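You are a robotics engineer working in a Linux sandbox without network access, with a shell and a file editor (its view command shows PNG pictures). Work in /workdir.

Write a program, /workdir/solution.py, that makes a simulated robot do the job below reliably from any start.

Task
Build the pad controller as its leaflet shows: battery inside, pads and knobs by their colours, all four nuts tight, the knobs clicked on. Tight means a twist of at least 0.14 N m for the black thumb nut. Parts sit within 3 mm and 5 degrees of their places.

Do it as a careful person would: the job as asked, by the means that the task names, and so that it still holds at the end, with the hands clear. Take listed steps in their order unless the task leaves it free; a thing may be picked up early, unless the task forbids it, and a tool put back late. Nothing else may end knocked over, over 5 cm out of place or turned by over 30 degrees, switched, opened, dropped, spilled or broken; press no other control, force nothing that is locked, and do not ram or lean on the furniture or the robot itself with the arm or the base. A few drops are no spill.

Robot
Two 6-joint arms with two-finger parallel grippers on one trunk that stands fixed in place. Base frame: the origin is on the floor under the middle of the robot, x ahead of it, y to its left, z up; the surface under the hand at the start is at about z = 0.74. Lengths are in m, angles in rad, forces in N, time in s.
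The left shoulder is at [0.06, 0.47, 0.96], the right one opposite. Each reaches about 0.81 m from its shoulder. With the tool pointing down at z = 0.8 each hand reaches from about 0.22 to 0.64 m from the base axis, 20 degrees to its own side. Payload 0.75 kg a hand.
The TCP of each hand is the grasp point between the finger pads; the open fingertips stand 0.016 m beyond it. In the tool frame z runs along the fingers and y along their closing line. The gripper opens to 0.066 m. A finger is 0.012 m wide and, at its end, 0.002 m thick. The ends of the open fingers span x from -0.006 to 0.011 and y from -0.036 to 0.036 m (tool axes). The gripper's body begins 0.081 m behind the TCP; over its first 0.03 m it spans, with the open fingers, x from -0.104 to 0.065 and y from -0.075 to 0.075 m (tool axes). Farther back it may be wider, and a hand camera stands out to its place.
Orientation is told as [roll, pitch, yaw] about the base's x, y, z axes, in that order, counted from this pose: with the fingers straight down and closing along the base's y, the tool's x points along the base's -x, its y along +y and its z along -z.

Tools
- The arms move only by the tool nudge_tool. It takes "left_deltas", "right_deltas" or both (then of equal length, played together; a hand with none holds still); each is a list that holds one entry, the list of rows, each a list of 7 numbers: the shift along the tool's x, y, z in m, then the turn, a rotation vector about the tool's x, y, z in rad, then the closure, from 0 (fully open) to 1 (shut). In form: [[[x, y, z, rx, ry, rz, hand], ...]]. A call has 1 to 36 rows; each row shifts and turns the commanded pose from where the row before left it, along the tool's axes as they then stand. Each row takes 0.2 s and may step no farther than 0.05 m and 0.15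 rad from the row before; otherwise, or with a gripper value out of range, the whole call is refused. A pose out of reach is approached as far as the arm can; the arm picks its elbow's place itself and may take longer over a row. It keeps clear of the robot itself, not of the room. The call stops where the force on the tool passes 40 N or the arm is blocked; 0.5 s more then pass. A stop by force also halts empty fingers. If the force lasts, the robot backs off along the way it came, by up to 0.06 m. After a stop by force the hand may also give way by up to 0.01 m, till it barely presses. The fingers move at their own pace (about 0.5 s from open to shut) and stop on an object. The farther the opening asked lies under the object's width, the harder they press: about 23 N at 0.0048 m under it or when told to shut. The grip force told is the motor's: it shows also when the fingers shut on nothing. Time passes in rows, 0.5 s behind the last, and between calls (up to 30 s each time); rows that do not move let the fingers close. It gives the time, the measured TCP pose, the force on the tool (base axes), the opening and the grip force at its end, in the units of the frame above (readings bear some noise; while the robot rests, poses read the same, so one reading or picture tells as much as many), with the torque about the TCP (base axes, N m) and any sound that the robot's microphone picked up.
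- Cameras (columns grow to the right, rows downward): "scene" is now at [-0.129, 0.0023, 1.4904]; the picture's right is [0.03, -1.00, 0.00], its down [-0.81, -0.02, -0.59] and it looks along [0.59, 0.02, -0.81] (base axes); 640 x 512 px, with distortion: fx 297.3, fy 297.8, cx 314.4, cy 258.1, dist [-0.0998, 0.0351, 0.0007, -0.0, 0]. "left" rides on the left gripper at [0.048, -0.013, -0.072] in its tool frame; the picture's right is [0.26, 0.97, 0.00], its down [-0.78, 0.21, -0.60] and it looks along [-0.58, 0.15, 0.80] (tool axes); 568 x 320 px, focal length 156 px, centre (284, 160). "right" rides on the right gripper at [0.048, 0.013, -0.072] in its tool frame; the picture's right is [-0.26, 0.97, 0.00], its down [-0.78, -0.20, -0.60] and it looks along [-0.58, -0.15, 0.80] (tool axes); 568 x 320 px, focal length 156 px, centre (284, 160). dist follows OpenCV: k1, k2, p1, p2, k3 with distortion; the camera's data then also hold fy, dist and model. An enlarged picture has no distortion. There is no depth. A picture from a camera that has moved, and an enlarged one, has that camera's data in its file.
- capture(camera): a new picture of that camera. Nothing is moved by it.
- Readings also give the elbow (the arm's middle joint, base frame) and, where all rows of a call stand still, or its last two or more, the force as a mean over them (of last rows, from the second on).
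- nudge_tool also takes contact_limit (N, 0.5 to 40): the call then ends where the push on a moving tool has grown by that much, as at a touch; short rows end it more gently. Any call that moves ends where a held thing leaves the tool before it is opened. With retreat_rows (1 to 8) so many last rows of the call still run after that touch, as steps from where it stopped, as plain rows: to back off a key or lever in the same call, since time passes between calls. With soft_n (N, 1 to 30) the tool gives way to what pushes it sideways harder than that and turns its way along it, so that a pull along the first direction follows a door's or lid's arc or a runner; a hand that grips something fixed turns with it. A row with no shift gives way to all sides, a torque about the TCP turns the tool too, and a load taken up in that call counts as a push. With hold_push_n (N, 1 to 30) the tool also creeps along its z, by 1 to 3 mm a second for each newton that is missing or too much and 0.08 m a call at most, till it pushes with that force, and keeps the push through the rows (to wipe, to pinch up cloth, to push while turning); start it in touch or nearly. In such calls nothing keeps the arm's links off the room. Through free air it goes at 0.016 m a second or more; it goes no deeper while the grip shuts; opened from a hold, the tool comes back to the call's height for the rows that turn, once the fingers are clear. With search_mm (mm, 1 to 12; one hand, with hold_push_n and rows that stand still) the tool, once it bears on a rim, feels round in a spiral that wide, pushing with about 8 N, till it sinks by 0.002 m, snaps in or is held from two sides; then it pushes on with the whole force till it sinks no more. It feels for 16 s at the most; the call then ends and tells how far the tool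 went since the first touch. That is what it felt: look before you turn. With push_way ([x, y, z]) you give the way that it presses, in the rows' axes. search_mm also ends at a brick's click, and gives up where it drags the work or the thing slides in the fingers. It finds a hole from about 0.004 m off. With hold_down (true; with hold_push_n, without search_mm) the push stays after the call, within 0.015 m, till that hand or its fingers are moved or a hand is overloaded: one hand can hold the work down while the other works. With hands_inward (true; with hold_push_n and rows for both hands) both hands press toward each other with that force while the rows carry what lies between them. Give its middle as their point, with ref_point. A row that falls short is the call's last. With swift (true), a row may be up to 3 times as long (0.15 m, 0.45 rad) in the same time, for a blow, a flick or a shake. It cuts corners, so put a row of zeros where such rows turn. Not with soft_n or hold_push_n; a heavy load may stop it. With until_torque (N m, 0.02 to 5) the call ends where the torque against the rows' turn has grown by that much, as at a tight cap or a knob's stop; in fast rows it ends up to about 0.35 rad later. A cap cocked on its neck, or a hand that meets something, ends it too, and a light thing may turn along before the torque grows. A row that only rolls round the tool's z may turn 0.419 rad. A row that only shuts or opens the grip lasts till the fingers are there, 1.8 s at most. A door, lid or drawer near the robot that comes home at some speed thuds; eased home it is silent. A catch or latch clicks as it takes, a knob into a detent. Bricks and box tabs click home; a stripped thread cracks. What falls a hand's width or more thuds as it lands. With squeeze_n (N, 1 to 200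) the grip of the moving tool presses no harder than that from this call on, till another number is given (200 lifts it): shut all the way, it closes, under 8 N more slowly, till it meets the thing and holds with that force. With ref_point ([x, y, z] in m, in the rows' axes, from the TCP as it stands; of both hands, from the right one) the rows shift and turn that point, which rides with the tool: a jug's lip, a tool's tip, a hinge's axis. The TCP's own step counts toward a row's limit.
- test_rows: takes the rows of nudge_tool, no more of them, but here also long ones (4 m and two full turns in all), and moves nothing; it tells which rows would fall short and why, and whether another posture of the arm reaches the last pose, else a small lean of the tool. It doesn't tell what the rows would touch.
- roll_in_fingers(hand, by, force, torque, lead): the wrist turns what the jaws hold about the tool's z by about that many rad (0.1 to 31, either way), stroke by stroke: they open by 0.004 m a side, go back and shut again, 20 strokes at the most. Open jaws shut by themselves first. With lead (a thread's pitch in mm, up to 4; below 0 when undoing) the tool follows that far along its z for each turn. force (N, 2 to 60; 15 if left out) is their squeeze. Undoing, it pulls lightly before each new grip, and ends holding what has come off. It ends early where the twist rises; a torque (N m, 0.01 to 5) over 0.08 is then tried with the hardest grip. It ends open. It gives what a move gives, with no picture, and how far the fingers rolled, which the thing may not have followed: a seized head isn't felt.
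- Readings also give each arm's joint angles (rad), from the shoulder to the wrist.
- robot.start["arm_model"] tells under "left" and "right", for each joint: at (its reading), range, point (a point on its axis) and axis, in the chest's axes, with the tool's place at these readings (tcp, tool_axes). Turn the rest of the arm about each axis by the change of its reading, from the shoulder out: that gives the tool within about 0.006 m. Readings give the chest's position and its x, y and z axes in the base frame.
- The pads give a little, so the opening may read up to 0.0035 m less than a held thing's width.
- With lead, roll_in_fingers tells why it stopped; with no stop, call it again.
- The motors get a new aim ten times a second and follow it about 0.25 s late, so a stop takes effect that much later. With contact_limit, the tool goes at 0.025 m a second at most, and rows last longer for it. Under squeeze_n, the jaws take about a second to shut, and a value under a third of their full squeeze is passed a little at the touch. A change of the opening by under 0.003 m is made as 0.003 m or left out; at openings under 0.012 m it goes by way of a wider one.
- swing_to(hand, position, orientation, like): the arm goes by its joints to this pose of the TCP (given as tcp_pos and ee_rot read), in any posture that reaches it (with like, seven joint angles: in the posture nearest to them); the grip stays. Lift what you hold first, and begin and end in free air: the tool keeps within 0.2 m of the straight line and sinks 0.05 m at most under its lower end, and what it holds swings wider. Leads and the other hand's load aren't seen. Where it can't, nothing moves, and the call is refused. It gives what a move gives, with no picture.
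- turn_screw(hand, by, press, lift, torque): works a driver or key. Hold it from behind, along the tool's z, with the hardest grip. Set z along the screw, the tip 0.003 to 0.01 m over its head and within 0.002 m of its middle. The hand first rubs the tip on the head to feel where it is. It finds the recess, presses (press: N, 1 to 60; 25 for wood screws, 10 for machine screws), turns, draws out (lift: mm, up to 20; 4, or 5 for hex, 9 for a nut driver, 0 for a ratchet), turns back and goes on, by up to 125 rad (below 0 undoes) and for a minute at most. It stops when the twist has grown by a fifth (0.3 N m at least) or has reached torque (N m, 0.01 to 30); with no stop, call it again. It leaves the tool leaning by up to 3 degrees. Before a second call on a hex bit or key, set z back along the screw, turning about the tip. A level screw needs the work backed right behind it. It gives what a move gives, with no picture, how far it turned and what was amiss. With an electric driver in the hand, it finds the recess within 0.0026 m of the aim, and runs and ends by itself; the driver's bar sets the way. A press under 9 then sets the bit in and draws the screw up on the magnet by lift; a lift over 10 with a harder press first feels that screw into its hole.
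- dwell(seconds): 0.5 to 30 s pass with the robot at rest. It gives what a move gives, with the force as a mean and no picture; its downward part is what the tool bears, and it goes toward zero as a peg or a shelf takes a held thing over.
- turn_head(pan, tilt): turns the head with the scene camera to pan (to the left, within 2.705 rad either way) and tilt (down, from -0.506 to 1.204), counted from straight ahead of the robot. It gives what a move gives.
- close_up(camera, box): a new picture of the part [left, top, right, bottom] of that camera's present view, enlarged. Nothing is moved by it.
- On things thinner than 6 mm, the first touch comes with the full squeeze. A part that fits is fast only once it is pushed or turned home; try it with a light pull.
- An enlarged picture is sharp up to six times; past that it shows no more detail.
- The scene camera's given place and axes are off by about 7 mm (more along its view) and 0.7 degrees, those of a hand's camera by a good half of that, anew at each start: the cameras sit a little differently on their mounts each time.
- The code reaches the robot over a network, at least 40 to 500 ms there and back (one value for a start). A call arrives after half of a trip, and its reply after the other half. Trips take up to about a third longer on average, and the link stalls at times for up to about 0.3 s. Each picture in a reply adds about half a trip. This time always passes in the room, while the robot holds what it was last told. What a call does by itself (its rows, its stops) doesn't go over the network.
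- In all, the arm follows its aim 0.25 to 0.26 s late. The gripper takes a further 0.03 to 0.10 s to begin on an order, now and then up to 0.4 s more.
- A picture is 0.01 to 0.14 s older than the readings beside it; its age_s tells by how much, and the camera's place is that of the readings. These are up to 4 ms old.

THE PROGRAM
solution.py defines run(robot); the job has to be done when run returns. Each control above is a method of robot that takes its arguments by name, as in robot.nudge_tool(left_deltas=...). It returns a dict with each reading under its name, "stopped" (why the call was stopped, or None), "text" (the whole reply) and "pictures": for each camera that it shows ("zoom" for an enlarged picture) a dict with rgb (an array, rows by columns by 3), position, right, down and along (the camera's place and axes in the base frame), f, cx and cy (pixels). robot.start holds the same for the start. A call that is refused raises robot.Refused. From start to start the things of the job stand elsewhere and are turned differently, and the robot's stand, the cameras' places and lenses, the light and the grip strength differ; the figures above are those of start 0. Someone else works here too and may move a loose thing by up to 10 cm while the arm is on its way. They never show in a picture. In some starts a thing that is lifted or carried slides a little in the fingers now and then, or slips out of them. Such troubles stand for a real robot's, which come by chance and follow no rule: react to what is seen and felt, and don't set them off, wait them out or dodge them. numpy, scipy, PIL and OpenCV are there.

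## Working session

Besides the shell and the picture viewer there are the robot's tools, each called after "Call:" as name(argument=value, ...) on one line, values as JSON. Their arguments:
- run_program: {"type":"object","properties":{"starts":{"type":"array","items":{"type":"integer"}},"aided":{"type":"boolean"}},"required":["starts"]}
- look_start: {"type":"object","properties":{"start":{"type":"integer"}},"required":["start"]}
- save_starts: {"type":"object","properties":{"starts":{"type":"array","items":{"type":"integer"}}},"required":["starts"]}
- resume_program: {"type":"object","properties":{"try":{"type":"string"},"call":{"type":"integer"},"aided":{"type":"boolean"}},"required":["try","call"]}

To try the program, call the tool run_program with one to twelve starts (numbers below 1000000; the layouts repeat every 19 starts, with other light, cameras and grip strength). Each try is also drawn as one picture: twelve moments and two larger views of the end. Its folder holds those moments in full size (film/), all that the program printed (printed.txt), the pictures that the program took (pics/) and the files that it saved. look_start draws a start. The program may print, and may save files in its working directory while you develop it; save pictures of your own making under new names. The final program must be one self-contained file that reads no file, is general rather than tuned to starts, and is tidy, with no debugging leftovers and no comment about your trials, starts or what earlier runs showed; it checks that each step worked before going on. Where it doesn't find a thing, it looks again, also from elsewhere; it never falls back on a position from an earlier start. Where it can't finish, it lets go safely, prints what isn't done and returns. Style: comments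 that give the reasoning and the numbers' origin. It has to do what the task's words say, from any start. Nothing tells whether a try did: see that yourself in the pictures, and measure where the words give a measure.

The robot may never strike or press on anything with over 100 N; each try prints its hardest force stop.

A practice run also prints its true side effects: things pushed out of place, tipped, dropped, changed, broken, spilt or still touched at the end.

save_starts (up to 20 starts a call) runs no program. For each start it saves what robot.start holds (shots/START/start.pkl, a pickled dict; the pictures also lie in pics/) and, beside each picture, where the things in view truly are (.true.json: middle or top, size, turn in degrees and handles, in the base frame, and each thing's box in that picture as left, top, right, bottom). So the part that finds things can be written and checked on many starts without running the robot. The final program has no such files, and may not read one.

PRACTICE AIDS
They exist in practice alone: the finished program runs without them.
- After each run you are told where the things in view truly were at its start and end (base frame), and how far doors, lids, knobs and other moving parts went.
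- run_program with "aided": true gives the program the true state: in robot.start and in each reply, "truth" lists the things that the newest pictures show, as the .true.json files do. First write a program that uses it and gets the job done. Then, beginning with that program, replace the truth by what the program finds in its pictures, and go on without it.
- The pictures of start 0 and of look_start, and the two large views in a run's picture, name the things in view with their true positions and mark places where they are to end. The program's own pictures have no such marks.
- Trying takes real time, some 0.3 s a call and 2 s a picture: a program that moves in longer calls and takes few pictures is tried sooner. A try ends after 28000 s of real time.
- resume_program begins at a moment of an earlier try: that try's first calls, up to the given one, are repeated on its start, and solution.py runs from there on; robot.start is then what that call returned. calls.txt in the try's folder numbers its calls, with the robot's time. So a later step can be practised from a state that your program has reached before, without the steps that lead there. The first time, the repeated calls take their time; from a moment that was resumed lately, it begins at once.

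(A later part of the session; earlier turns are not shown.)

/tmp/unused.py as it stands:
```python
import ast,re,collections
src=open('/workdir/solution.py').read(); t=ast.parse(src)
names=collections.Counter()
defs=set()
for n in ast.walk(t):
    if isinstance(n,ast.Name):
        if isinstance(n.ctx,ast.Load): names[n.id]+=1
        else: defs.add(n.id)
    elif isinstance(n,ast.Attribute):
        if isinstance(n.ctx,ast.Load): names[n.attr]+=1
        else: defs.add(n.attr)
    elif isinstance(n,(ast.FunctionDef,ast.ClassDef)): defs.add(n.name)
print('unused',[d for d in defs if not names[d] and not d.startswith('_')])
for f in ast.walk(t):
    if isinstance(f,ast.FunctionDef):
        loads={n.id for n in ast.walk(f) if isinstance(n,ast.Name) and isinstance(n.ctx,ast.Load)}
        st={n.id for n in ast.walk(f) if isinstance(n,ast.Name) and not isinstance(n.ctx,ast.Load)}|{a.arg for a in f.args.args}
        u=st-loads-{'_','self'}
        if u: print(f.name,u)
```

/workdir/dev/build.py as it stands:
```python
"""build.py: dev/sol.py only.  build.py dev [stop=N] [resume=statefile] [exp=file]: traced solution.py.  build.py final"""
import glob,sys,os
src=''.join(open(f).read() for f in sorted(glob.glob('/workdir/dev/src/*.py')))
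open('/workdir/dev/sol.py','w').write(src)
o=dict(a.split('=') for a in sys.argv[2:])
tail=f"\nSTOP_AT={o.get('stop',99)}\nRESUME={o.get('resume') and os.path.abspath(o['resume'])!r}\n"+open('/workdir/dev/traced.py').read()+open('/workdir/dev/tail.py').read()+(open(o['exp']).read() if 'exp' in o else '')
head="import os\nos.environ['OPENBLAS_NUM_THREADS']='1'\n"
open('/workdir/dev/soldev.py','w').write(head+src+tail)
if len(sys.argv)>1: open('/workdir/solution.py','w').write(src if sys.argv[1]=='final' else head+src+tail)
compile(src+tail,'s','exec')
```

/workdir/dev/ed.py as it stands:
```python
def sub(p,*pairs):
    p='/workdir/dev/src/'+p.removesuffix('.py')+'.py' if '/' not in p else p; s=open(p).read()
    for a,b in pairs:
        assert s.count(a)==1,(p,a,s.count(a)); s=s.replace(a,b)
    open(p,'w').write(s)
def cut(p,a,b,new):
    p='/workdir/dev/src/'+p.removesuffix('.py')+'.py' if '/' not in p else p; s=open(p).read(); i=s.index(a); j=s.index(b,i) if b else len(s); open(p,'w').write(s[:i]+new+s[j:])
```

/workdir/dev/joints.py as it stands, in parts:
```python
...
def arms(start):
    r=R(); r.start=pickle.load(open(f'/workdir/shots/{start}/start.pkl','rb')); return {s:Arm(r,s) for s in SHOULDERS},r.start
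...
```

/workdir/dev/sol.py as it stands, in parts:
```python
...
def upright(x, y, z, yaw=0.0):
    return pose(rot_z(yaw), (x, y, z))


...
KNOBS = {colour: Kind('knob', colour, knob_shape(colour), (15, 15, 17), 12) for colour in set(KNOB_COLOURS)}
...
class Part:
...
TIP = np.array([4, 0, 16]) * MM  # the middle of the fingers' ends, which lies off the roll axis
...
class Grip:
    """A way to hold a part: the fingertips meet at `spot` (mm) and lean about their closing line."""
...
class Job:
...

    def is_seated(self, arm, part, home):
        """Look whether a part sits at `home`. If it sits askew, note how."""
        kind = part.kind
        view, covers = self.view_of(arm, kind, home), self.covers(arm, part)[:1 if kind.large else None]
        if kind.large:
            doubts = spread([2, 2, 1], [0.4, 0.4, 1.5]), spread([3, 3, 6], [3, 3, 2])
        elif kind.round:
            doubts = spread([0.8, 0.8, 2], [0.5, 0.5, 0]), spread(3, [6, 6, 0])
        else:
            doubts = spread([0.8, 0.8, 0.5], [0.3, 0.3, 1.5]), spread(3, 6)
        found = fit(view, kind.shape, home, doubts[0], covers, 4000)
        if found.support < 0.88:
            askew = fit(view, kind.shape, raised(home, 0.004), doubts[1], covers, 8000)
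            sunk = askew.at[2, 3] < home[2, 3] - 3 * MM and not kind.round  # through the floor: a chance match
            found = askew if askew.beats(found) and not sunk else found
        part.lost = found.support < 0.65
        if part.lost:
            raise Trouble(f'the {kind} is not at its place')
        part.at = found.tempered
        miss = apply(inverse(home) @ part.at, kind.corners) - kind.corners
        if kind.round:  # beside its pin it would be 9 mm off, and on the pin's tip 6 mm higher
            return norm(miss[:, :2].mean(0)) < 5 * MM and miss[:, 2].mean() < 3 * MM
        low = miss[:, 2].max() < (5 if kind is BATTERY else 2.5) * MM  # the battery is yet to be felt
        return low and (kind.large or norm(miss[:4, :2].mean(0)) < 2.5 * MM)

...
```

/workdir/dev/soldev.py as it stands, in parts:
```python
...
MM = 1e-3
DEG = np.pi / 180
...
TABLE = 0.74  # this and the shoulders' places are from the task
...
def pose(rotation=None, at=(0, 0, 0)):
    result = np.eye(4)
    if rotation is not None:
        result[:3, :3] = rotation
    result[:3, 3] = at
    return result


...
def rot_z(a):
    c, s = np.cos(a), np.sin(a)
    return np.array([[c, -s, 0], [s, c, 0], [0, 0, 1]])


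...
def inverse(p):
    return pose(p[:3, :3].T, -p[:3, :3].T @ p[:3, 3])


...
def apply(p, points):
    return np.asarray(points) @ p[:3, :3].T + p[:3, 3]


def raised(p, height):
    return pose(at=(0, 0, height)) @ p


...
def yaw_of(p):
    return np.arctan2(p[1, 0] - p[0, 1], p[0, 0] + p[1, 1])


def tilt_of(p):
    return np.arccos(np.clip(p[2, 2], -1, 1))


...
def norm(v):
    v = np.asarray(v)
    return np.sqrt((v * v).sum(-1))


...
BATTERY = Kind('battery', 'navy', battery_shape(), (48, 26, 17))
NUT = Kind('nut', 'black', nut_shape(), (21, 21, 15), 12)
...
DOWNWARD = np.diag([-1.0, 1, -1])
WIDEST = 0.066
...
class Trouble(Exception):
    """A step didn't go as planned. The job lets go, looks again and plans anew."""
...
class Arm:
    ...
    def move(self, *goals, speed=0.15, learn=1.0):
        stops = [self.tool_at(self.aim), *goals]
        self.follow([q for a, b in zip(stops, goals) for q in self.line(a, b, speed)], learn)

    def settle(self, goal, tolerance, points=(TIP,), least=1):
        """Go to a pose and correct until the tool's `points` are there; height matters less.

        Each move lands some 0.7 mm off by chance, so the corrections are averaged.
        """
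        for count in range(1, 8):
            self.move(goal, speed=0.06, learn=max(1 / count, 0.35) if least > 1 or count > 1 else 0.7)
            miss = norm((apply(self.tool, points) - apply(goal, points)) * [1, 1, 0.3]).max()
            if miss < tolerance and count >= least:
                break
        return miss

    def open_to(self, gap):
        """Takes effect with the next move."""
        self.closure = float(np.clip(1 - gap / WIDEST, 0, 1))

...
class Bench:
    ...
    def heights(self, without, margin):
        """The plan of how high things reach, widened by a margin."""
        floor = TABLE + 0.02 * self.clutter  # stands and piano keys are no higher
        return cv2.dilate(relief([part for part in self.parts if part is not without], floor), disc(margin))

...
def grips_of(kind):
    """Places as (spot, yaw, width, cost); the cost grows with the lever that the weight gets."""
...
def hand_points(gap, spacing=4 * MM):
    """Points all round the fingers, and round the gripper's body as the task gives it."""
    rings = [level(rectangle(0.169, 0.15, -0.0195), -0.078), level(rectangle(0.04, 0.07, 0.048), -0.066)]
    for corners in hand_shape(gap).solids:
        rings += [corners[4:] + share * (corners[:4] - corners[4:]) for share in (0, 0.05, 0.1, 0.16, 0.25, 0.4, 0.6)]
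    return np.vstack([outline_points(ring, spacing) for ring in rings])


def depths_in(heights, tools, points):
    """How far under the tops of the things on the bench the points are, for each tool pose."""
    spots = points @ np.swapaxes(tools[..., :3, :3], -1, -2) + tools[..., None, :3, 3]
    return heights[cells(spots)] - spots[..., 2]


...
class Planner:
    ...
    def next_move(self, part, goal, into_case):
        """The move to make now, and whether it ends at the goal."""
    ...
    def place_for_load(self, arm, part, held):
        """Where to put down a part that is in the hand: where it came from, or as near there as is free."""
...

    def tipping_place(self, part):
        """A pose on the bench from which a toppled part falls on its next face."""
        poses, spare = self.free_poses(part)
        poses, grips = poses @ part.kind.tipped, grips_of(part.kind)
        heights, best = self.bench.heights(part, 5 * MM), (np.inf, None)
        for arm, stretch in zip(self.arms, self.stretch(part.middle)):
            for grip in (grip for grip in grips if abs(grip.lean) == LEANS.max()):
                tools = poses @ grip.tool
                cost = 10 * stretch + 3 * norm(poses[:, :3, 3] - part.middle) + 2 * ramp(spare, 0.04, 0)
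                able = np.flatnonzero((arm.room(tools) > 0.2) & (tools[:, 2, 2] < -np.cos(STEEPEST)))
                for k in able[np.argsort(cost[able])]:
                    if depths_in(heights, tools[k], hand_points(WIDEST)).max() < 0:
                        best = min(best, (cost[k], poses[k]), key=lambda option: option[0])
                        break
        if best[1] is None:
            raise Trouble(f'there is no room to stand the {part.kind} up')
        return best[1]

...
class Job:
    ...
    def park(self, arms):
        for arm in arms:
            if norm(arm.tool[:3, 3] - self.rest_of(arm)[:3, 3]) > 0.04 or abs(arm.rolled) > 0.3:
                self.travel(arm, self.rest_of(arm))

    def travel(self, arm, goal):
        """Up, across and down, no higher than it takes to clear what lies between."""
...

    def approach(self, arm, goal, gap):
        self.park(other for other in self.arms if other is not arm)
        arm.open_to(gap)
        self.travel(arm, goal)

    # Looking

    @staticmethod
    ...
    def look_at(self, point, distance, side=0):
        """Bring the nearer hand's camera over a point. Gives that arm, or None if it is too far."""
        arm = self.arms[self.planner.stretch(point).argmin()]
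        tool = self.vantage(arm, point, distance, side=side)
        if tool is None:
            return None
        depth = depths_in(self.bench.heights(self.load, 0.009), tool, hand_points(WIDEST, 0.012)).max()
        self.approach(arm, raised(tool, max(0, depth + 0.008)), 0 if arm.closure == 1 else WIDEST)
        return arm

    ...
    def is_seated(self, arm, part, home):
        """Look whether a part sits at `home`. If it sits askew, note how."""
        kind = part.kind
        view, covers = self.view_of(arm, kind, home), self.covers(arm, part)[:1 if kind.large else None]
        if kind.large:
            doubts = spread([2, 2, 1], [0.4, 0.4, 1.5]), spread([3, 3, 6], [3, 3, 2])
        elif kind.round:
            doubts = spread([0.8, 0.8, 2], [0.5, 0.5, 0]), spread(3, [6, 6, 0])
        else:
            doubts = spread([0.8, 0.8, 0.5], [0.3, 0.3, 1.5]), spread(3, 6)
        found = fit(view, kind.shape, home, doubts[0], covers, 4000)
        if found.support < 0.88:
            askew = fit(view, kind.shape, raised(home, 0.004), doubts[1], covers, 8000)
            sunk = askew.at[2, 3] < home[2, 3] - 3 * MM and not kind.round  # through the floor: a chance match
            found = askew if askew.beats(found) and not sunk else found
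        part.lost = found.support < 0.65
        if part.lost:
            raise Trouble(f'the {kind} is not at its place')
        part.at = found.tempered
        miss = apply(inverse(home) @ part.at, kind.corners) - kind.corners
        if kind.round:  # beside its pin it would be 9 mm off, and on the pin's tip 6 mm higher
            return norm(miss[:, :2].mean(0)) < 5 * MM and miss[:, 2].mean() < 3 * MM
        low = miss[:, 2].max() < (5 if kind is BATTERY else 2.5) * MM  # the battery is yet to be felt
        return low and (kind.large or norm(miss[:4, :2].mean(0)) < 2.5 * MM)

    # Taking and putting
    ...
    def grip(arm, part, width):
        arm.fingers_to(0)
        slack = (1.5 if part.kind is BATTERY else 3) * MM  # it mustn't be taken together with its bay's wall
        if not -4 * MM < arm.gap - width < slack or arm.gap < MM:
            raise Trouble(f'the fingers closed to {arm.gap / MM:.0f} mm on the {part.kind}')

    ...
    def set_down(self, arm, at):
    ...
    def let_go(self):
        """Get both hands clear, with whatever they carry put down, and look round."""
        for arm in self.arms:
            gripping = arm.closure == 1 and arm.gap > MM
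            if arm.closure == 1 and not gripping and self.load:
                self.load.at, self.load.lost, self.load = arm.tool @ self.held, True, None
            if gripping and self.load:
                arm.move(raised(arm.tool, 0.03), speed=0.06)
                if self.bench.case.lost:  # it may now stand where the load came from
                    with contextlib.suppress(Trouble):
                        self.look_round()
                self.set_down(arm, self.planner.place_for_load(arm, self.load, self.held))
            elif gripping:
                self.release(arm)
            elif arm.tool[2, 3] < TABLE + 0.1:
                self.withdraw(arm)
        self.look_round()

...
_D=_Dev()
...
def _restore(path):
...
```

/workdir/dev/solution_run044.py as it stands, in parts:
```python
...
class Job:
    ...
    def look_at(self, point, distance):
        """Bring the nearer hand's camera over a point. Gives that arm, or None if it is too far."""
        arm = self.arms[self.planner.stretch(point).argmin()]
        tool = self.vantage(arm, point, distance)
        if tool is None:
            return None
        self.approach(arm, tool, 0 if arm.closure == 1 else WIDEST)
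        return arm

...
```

```bash
cd /workdir && sed -n '1231,1262p;1400,1420p;1496,1520p' keep/046_start243/trace.txt | grep -v "fit#\|settle\|fingers_to" | cut -c1-180; cat keep/046_start243/printed.txt | tail -3 | cut -c1-200
```

```text
1263   1580 > pick orange knob(349.5 -90.6 39.0 y-81.0 t17.9) move right c0.8 lean-10 at[0.7 0.  4.4] gy0 ->(343.6 -84.0 38.7 y-80.8 t0.1)
1265   1583   sight right orange knob(349.5 -90.6 39.0 y-81.0 t17.9) = None (351.9 -95.4 39.5 y-79.8 t28.7)   
1278   1595   sight_load right = None held tip-in-part [2.7 0.2 7.8] up-in-tool [-36.5   4.4] gap 13.7   
1278   1595 > mount right slot orange knob [-58.  45.] (-58.0 45.0 -700.6 y180.0 t0.0)
1280   1598   sight right case(378.8 -19.6 -0.8 y99.2 t0.1) = None (378.9 -19.0 -1.4 y99.3 t0.3) true-est [-3.8  1.   0.8] y99.0 t0  
1281   1598   sight_load right = None held tip-in-part [2.7 0.2 7.8] up-in-tool [-36.5   4.4] gap 13.7   
1281   1598   > seat right slot orange knob [-58.  45.] (341.9 -80.1 60.7 y-81.3 t36.9)
1288   1606     lower right (341.9 -80.1 63.0 y-81.3 t36.9) = 7.19 F[-0.5  1.   6.9] tool(342.2 -79.0 70.2 y-81.2 t36.8) [3 calls] 
1292   1609     lower right (341.9 -80.1 63.0 y-81.3 t36.9) = 6.79 F[-1.9 -3.6  8.2] tool(342.0 -78.9 69.8 y-81.4 t36.8) [3 calls] 
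1296   1613     lower right (341.9 -80.1 63.0 y-81.3 t36.9) = 6.19 F[1.4 2.4 8.1] tool(341.9 -78.5 69.2 y-81.4 t36.6) [3 calls] 
1297   1613     sight_load right = None held tip-in-part [2.6 0.2 7.7] up-in-tool [-36.5   4.5] gap 13.7   
1299   1615   sight right case(378.9 -19.0 -1.4 y99.3 t0.3) = None (378.8 -19.0 -1.2 y99.3 t0.3) true-est [-3.7  1.   0.6] y99.0 t0  
1300   1615   sight_load right = None held tip-in-part [3.7 0.2 7.5] up-in-tool [-40.3   5.3] gap 13.7   
1476   1770     lower right (340.4 -82.4 61.8 y-82.0 t40.7) = 10.05 F[-2.6 -4.2  8.9] tool(340.3 -82.6 71.9 y-82.0 t41.0) [2 calls] 
1481   1774     lower right (340.4 -82.4 61.8 y-82.0 t40.7) = 7.26 F[-1.9 -0.9  5.5] tool(338.6 -80.0 69.1 y-82.0 t40.9) [4 calls] 
1485   1778     lower right (340.4 -82.4 61.8 y-82.0 t40.7) = 7.75 F[-1.8 -2.1  8.7] tool(339.2 -80.4 69.6 y-82.2 t40.6) [3 calls] 
1486   1778     sight_load right = None held tip-in-part [3.6 0.1 7.1] up-in-tool [-39.9   6.1] gap 13.7   
1486   1778   TROUBLE mount the orange knob doesn't go in
1486   1778 > let_go 
1487   1780   > set_down right (309.8 -171.6 -0.4 y-90.0 t0.1)
1489   1782     TROUBLE sight_load the orange knob is not in the fingers as it should be
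1494   1787     !! nudge_tool stopped in row 1 (right hand): the force on the tool passed its limit at 45 N (the readings are from after the stop); the commanded pose is now the me
1494   1787 > let_go 
1495   1789   > set_down right (309.8 -171.6 -0.4 y-90.0 t0.1)
1568   1865 > let_go 
1569   1866   > set_down right (309.8 -171.6 -0.4 y-90.0 t0.1)
1571   1868     sight_load right = None held tip-in-part [3.5 0.2 7.2] up-in-tool [-39.8   6.5] gap 13.7   
1573   1870     lower right (308.2 -167.9 21.4 y-91.6 t40.6) = 10.39 F[ -9.8 -11.   20.9] tool(308.3 -167.8 31.8 y-93.4 t40.7)  
1578   1874     TROUBLE sight the orange knob is not where it was
1578   1874 > let_go 
1580   1877   > look_round 
1581   1884     > survey 
Trouble: the orange knob is not where it was.
Not done: orange knob, black knob, purple knob, black knob, orange knob
calls 1591 pics 341 real 2424 cpu 81
```

```bash
cd /workdir && n=$(grep -n '!! nudge' keep/046_start245/trace.txt | head -1 | cut -d: -f1); sed -n "$((n-14)),$((n+75))p" keep/046_start245/trace.txt | grep -v "fit#\|= None  $\|> survey\|> look_round" | cut -c1-200 | head -50; sed -n 1,130p dev/src/10_geometry.py | grep "^def \|^class "
```

```text
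1122   1737     survey  = None case(338.3 -21.4 1.6 y-91.4 t0.1); orange knob(462.1 180.3 -0.0 y0.0 t0.0); orange knob(322.1 -238.2 -0.0 y-0.0 t0.0); purple knob(279.1 107.5 -0.0 y0.0 t0.0); black kno
1122   1737 STEP 14 slot nut [-86.  58.]
1122   1737 > hunt nut
1123   1737   identify . . nut arr(3,) = nut/21(327.1 -139.7 0.0 y-128.4 t0.0)   [1.1 cpu]
1125   1748   sight right nut/21(327.1 -139.7 0.0 y-128.4 t0.0) = None (326.2 -140.1 0.9 y-128.5 t0.1) true-est [ 5.7  6.  -0.2] y141.0 t90  
1125   1748 by_way_of nut/21(326.2 -140.1 0.9 y-128.5 t0.1) (392.0 -195.4 5.9 y150.0 t72.0) False = move right c29.6 lean-10 at[-0.7  0.   7.2] gy180 ->(380.0 -180.0 0.0 y-60.0 t0.0)   [1.1 cpu]
1125   1748 next_move nut/21(326.2 -140.1 0.9 y-128.5 t0.1) (392.0 -195.4 5.9 y150.0 t72.0) False = move right c29.6 lean-10 at[-0.7  0.   7.2] gy180 ->(380.0 -180.0 0.0 y-60.0 t0.0) False   [1.4 cpu]
1125   1748 > pick nut/21(326.2 -140.1 0.9 y-128.5 t0.1) move right c29.6 lean-10 at[-0.7  0.   7.2] gy180 ->(380.0 -180.0 0.0 y-60.0 t0.0)
1127   1752   sight right nut/21(326.2 -140.1 0.9 y-128.5 t0.1) = None (326.3 -139.7 0.9 y-129.5 t0.0) true-est [ 5.7  5.7 -0.3] y141.0 t90  
1134   1761   settle (327.5 -138.3 40.6 y50.5 t10.0) 1.80 = 2.14  [7 calls] 
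1135   1763   !! nudge_tool stopped in row 2 (right hand): the force on the tool passed its limit at 59 N (the readings are from after the stop); the commanded pose is now the measured one {}
1135   1763   TROUBLE settle the right arm stopped in row 2 (right hand): the force on the tool passed its limit at 59 N (the readings are from after the stop)
1135   1763 > let_go 
1137   1766   fingers_to 66.00 = None gap 65.5 tool(332.5 -135.9 90.8 y50.6 t11.2)  
1143   1770     survey  = None case(338.6 -21.1 1.7 y-91.4 t0.1); orange knob(462.1 180.3 -0.0 y0.0 t0.0); black knob(273.7 -277.4 0.0 y-0.0 t0.0); orange knob(322.2 -238.2 -0.0 y-0.0 t0.0); purple kn
1143   1770 STEP 14 slot nut [-86.  58.]
1143   1770 by_way_of nut/21(326.3 -139.7 0.9 y-129.5 t0.0) (392.0 -195.4 5.9 y150.0 t72.0) False = move right c22.4 lean-10 at[2.8 0.  7.2] gy180 ->(380.0 -180.0 0.0 y-60.0 t0.0)   [2.3 cpu]
1143   1770 next_move nut/21(326.3 -139.7 0.9 y-129.5 t0.0) (392.0 -195.4 5.9 y150.0 t72.0) False = move right c22.4 lean-10 at[2.8 0.  7.2] gy180 ->(380.0 -180.0 0.0 y-60.0 t0.0) False   [2.7 cpu]
1143   1770 > pick nut/21(326.3 -139.7 0.9 y-129.5 t0.0) move right c22.4 lean-10 at[2.8 0.  7.2] gy180 ->(380.0 -180.0 0.0 y-60.0 t0.0)
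1145   1781   sight right nut/21(326.3 -139.7 0.9 y-129.5 t0.0) = None (325.8 -140.2 0.7 y-129.3 t0.0) true-est [ 6.2  6.2 -0. ] y141.0 t90  
1146   1784   settle (324.8 -141.5 40.3 y50.7 t10.0) 1.80 = 0.88   
1148   1786   !! nudge_tool stopped in row 1 (right hand): the force on the tool passed its limit at 49 N (the readings are from after the stop); the commanded pose is now the measured one {}
1148   1786   TROUBLE settle the right arm stopped in row 1 (right hand): the force on the tool passed its limit at 49 N (the readings are from after the stop)
1148   1786 > let_go 
1150   1789   fingers_to 66.00 = None gap 65.5 tool(329.1 -137.6 85.7 y51.9 t11.6)  
1156   1793     survey  = None case(338.6 -21.0 1.7 y-91.4 t0.1); orange knob(462.1 180.2 -0.0 y0.0 t0.0); orange knob(322.1 -238.2 -0.0 y-0.0 t0.0); purple knob(279.1 107.5 -0.0 y0.0 t0.0); black kno
1156   1793 STEP 14 slot nut [-86.  58.]
1156   1793 by_way_of nut/21(325.8 -140.2 0.7 y-129.3 t0.0) (392.0 -195.4 5.9 y150.0 t72.0) False = move right c21.7 lean-10 at[2.8 0.  7.2] gy180 ->(360.0 -180.0 0.0 y-30.0 t0.0)   [1.9 cpu]
1156   1793 next_move nut/21(325.8 -140.2 0.7 y-129.3 t0.0) (392.0 -195.4 5.9 y150.0 t72.0) False = move right c21.7 lean-10 at[2.8 0.  7.2] gy180 ->(360.0 -180.0 0.0 y-30.0 t0.0) False   [2.1 cpu]
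1156   1793 > pick nut/21(325.8 -140.2 0.7 y-129.3 t0.0) move right c21.7 lean-10 at[2.8 0.  7.2] gy180 ->(360.0 -180.0 0.0 y-30.0 t0.0)
1158   1804   sight right nut/21(325.8 -140.2 0.7 y-129.3 t0.0) = None (326.0 -139.9 0.8 y-129.0 t0.0) true-est [ 6.   5.9 -0.2] y141.0 t90  
1159   1806   settle (325.0 -141.2 40.5 y51.0 t10.0) 1.80 = 1.00   
1161   1809   !! nudge_tool stopped in row 1 (right hand): the force on the tool passed its limit at 54 N (the readings are from after the stop); the commanded pose is now the measured one {}
1161   1809   TROUBLE settle the right arm stopped in row 1 (right hand): the force on the tool passed its limit at 54 N (the readings are from after the stop)
1161   1809 > let_go 
1163   1812   fingers_to 66.00 = None gap 65.5 tool(329.6 -137.9 86.7 y51.8 t11.5)  
1169   1816     survey  = None case(339.0 -20.8 1.3 y-91.3 t0.1); orange knob(462.1 180.3 -0.0 y0.0 t0.0); orange knob(322.2 -238.2 -0.0 y-0.0 t0.0); black knob(273.7 -277.4 0.0 y-0.0 t0.0); purple kn
1169   1816 STEP 14 slot nut [-86.  58.]
1169   1816 by_way_of nut/21(326.0 -139.9 0.8 y-129.0 t0.0) (392.0 -195.4 5.9 y150.0 t72.0) False = move right c21.2 lean-10 at[2.8 0.  7.2] gy180 ->(360.0 -180.0 0.0 y-60.0 t0.0)   [2.6 cpu]
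def pose(rotation=None, at=(0, 0, 0)):
def rot(vector):
def rot_x(a):
def rot_y(a):
def rot_z(a):
def rotvec(r):
def inverse(p):
def moved(p, twist):
def twist_between(a, b):
def adjoint(p):
def apply(p, points):
def raised(p, height):
def upright(x, y, z, yaw=0.0):
def yaw_of(p):
def tilt_of(p):
def wrap(angle, period=2 * np.pi):
def norm(v):
def unit(v):
def dot(a, b):
def cross(a, b):
def spread(shift, turn):
```

```bash
cd /workdir && grep -h -B2 "is_seated .* \(nut\|[a-z]* knob\)(.* = False" runs/*/trace.txt keep/046*/trace.txt 2>/dev/null | grep -v "^--" | cut -c12-175 | awk '/fit#/{s=$3} /= False/{print s, $0}' | sed 's/is_seated//' | cut -c1-170 | sort -u | head -40
```

```text
s0.65     right black knob(389.0 8.7 49.7 y28.9 t0.4) (384.7 9.7 42.6 y28.4 t0.1) = False (395.4 13.1 42.9 y28.4 t0.8) true-est [-3.4 32.  -3.4] y-151.0 t0  
s0.66     right orange knob(346.8 -80.8 48.3 y-80.7 t0.3) (343.6 -84.0 41.0 y-80.8 t0.1) = False (349.5 -90.6 39.0 y-81.0 t17.9)   
s0.69     right purple knob(363.1 -35.3 49.7 y-93.2 t0.6) (361.5 -31.8 42.9 y-93.1 t0.1) = False (360.2 -39.6 43.8 y-92.0 t18.9)   
s0.71     left orange knob(393.8 56.7 50.4 y58.6 t0.5) (394.2 53.4 44.2 y58.9 t0.2) = False (392.6 61.1 45.1 y59.1 t12.3)   
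s0.80       right purple knob(313.0 -4.4 41.0 y176.5 t0.0) (312.1 -4.9 42.8 y176.6 t0.1) = False (308.0 -3.6 41.8 y176.6 t21.1)   
s0.88     right purple knob(439.1 -147.4 43.8 y-3.7 t0.1) (439.0 -148.4 43.1 y-3.7 t0.1) = False (444.1 -150.7 39.9 y-3.6 t16.4)   
s0.88     right purple knob(439.2 -148.1 42.4 y-3.8 t0.1) (439.2 -148.2 43.1 y-3.8 t0.0) = False (442.5 -151.5 40.4 y-3.8 t15.7)   
s0.88     right purple knob(439.3 -147.9 42.1 y-3.7 t0.2) (439.1 -148.3 43.2 y-3.7 t0.1) = False (443.1 -150.8 40.5 y-3.7 t16.0)   
```

```bash
cd /workdir && cp -r dev/src dev/src_bak15 && cat > /tmp/e.py <<'E'
import sys; sys.path.insert(0,'dev')
from ed import *
sub('75_planning',
("""        poses, grips = poses @ part.kind.tipped, grips_of(part.kind)
""","""        poses = (poses[:, None] @ part.kind.variants).reshape(-1, 4, 4) @ part.kind.tipped
        spare, grips = np.repeat(spare, part.kind.turns), grips_of(part.kind)
"""),
("""    def tipping_place(self, part):
""","""    def clear_of_things(self, part, held, at):
        \"\"\"`at`, unless a leaning hand would touch something there: then a small part is let down askew.\"\"\"
        tool = at @ inverse(held)
        if part.kind.large or depths_in(self.bench.heights(part, 3 * MM), tool, hand_points(NUT.size[0])).max() < 0:
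            return at
        at = pose(rot_z(yaw_of(tool @ pose(DOWNWARD))) @ DOWNWARD @ held[:3, :3], at[:3, 3])
        return raised(at, TABLE - apply(at, part.kind.corners)[:, 2].min())

    def tipping_place(self, part):
"""))
sub('80_job',
("""    def approach(self, arm, goal, gap):
        self.park(other for other in self.arms if other is not arm)
        arm.open_to(gap)
        self.travel(arm, goal)
""","""    def approach(self, arm, goal, gap):
        \"\"\"Bring a hand to a pose, or as far over it as keeps it clear of things.\"\"\"
        self.park(other for other in self.arms if other is not arm)
        arm.open_to(gap)
        depth = depths_in(self.bench.heights(self.load, 0.009), goal, hand_points(gap or arm.gap, 0.012)).max()
        self.travel(arm, raised(goal, max(0, depth + 0.005)))
"""),
("""        depth = depths_in(self.bench.heights(self.load, 0.009), tool, hand_points(WIDEST, 0.012)).max()
        self.approach(arm, raised(tool, max(0, depth + 0.008)), 0 if arm.closure == 1 else WIDEST)
""","""        self.approach(arm, tool, 0 if arm.closure == 1 else WIDEST)
"""),
("""        part.lost = found.support < 0.65
        if part.lost:
            raise Trouble(f'the {kind} is not at its place')
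        part.at = found.tempered
        miss = apply(inverse(home) @ part.at, kind.corners) - kind.corners
        if kind.round:  # beside its pin it would be 9 mm off, and on the pin's tip 6 mm higher
            return norm(miss[:, :2].mean(0)) < 5 * MM and miss[:, 2].mean() < 3 * MM
        low = miss[:, 2].max() < (5 if kind is BATTERY else 2.5) * MM  # the battery is yet to be felt
        return low and (kind.large or norm(miss[:4, :2].mean(0)) < 2.5 * MM)
""","""        miss = apply(inverse(home) @ found.tempered, kind.corners) - kind.corners
        if kind.round:  # beside its pin it would be 9 mm off, and on the pin's tip 6 mm higher
            seated = norm(miss[:, :2].mean(0)) < 5 * MM and miss[:, 2].mean() < 3 * MM
        else:
            low = miss[:, 2].max() < (5 if kind is BATTERY else 2.5) * MM  # the battery is yet to be felt
            seated = low and (kind.large or norm(miss[:4, :2].mean(0)) < 2.5 * MM)
        # A round part that has fallen over still looks much like one that leans.
        part.lost = found.support < (0.78 if kind.round and not seated else 0.65)
        if part.lost:
            raise Trouble(f'the {kind} is not at its place')
        part.at = found.tempered
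        return seated
"""),
("""                self.set_down(arm, self.planner.place_for_load(arm, self.load, self.held))
""","""                place = self.planner.place_for_load(arm, self.load, self.held)
                self.set_down(arm, self.planner.clear_of_things(self.load, self.held, place))
"""))
sub('60_arm',
("""        Each move lands some 0.7 mm off by chance, so the corrections are averaged.
""","""        Each move lands some 0.7 mm off by chance, so the corrections are averaged. The speed is such
        that the robot's stop, which comes 0.25 s late, keeps a chance touch well under 100 N.
"""),
("self.move(goal, speed=0.06, learn=max(1 / count","self.move(goal, speed=0.025, learn=max(1 / count"))
E
python /tmp/e.py && python dev/build.py && grep -n "variants" dev/src/30_parts.py && python /tmp/unused.py; cat > /tmp/t240.py <<'E'
import sys,time; sys.path.insert(0,'dev')
import soldev as S, numpy as np
from soldev import *
S._D.robot=None
job=S._restore('keep/046_start240/state_1739_slot19.pkl')
b=job.bench; P=job.planner
part=b.loose[0]; t=time.time()
at=Planner.tipping_place.__wrapped__(P,part) if hasattr(Planner.tipping_place,'__wrapped__') else P.tipping_place(part)
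np.set_printoptions(precision=3)
print(at[:3,3],tilt_of(at)/DEG,time.time()-t)
m,last=P.next_move(part,at,False); print(m.cost,m.arm.side,m.grip.lean,last)
E
python /tmp/t240.py 2>&1 | tail -5
```

```text
115:        self.variants = np.array([upright(0, 0, 0, 2 * np.pi * k / turns) for k in range(turns)])
unused ['run']
                           ~~~~^^^^^^^^^^^^^^^^^^^^^^^^^^^^^^^^^^^^^^^^^^^^^^^^^^^^^^^^^^^^^^^^^^^^^^^^^^^^^^^^^^^^^^^^^^^^^^^^^^^^^^^^^^^^^^^^^^^^^^^^^^^^^^^^^^^^^^^^^^^^^^
  File "/workdir/dev/soldev.py", line 2393, in _log
    print(f'{_D.n:4d} {_D.t:6.0f}','  '*_D.depth+' '.join(str(x) for x in a),file=_D.txt,flush=True)
                                                                                  ^^^^^^
AttributeError: '_Dev' object has no attribute 'txt'
```

```bash
cd /workdir && sed -i "s/^S._D.robot=None/S._D.robot=None; S._D.txt=open('\/dev\/null','w')/" /tmp/t240.py && cat >> /tmp/t240.py <<'E'
job=S._restore('keep/046_start243/'+sorted(f for f in __import__('os').listdir('keep/046_start243') if f.startswith('state'))[-1])
b=job.bench; P=job.planner; arm=job.arms[1] if job.arms[1].side=='right' else job.arms[0]
part=Part(KNOBS['orange'],upright(0.3098,-0.1716,TABLE,-90*DEG)); part.origin=part.at
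for lean in (0,20,36,41,-41):
    held=inverse(Grip((0,0,7.5),0,lean*DEG,15,0).tool)
    at=P.clear_of_things(part,held,P.place_for_load(arm,part,held)); tool=at@inverse(held)
    print(lean,at[:3,3],round(tilt_of(at)/DEG),tool[:3,2],round((apply(tool,TIP)[2]-TABLE)/MM,1))
E
python /tmp/t240.py 2>&1 | tail -8; cat dev/exp/tipdrop.py | head -40
```

```text
[ 0.44  -0.232  0.747] 72.0 0.08922457695007324
1.5509165599905796 right -0.6283185307179586 True
0 [ 0.34 -0.18  0.74] 0 [ 0.  0. -1.] 3.5
20 [ 0.34 -0.18  0.74] 0 [-0.171  0.296 -0.94 ] 5.2
36 [ 0.34 -0.18  0.74] 0 [-0.294  0.509 -0.809] 6.4
41 [ 0.34  -0.18   0.745] 41 [-0.  0. -1.] 8.3
-41 [ 0.34  -0.18   0.745] 41 [-0. -0. -1.] 8.3

# ---- experiment: let some nuts and knobs go on their pin's tip, to exercise the recovery
import zlib
_rng=np.random.default_rng(zlib.crc32(os.path.basename(os.getcwd()).encode()))
_todo={11+int(_rng.integers(0,2)),13+int(_rng.integers(0,2)),15+int(_rng.integers(0,5))}
_seat=Job.seat
def _tipping(job,arm,slot,goal):
    k=job.bench.slots.index(slot)
    if k not in _todo: return _seat(job,arm,slot,goal)
    _todo.discard(k)
    while True:
        a=_rng.uniform(0,2*np.pi); d=np.array([np.cos(a),np.sin(a),0])
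        if d[0]>-0.2: break   # not toward the bench's edge
    goal=pose(at=d*3.8*MM)@goal
    arm.settle(raised(goal,slot.entry+0.003),0.8*MM); job.lower(arm,raised(goal,slot.let_go))
    _log('DROP',slot.kind,d); return True
Job.seat=_tipping
```

```bash
cd /workdir
python dev/build.py dev exp=dev/exp/tipdrop.py && awk 'length>120' dev/sol.py | wc -l
```

```text
0
```

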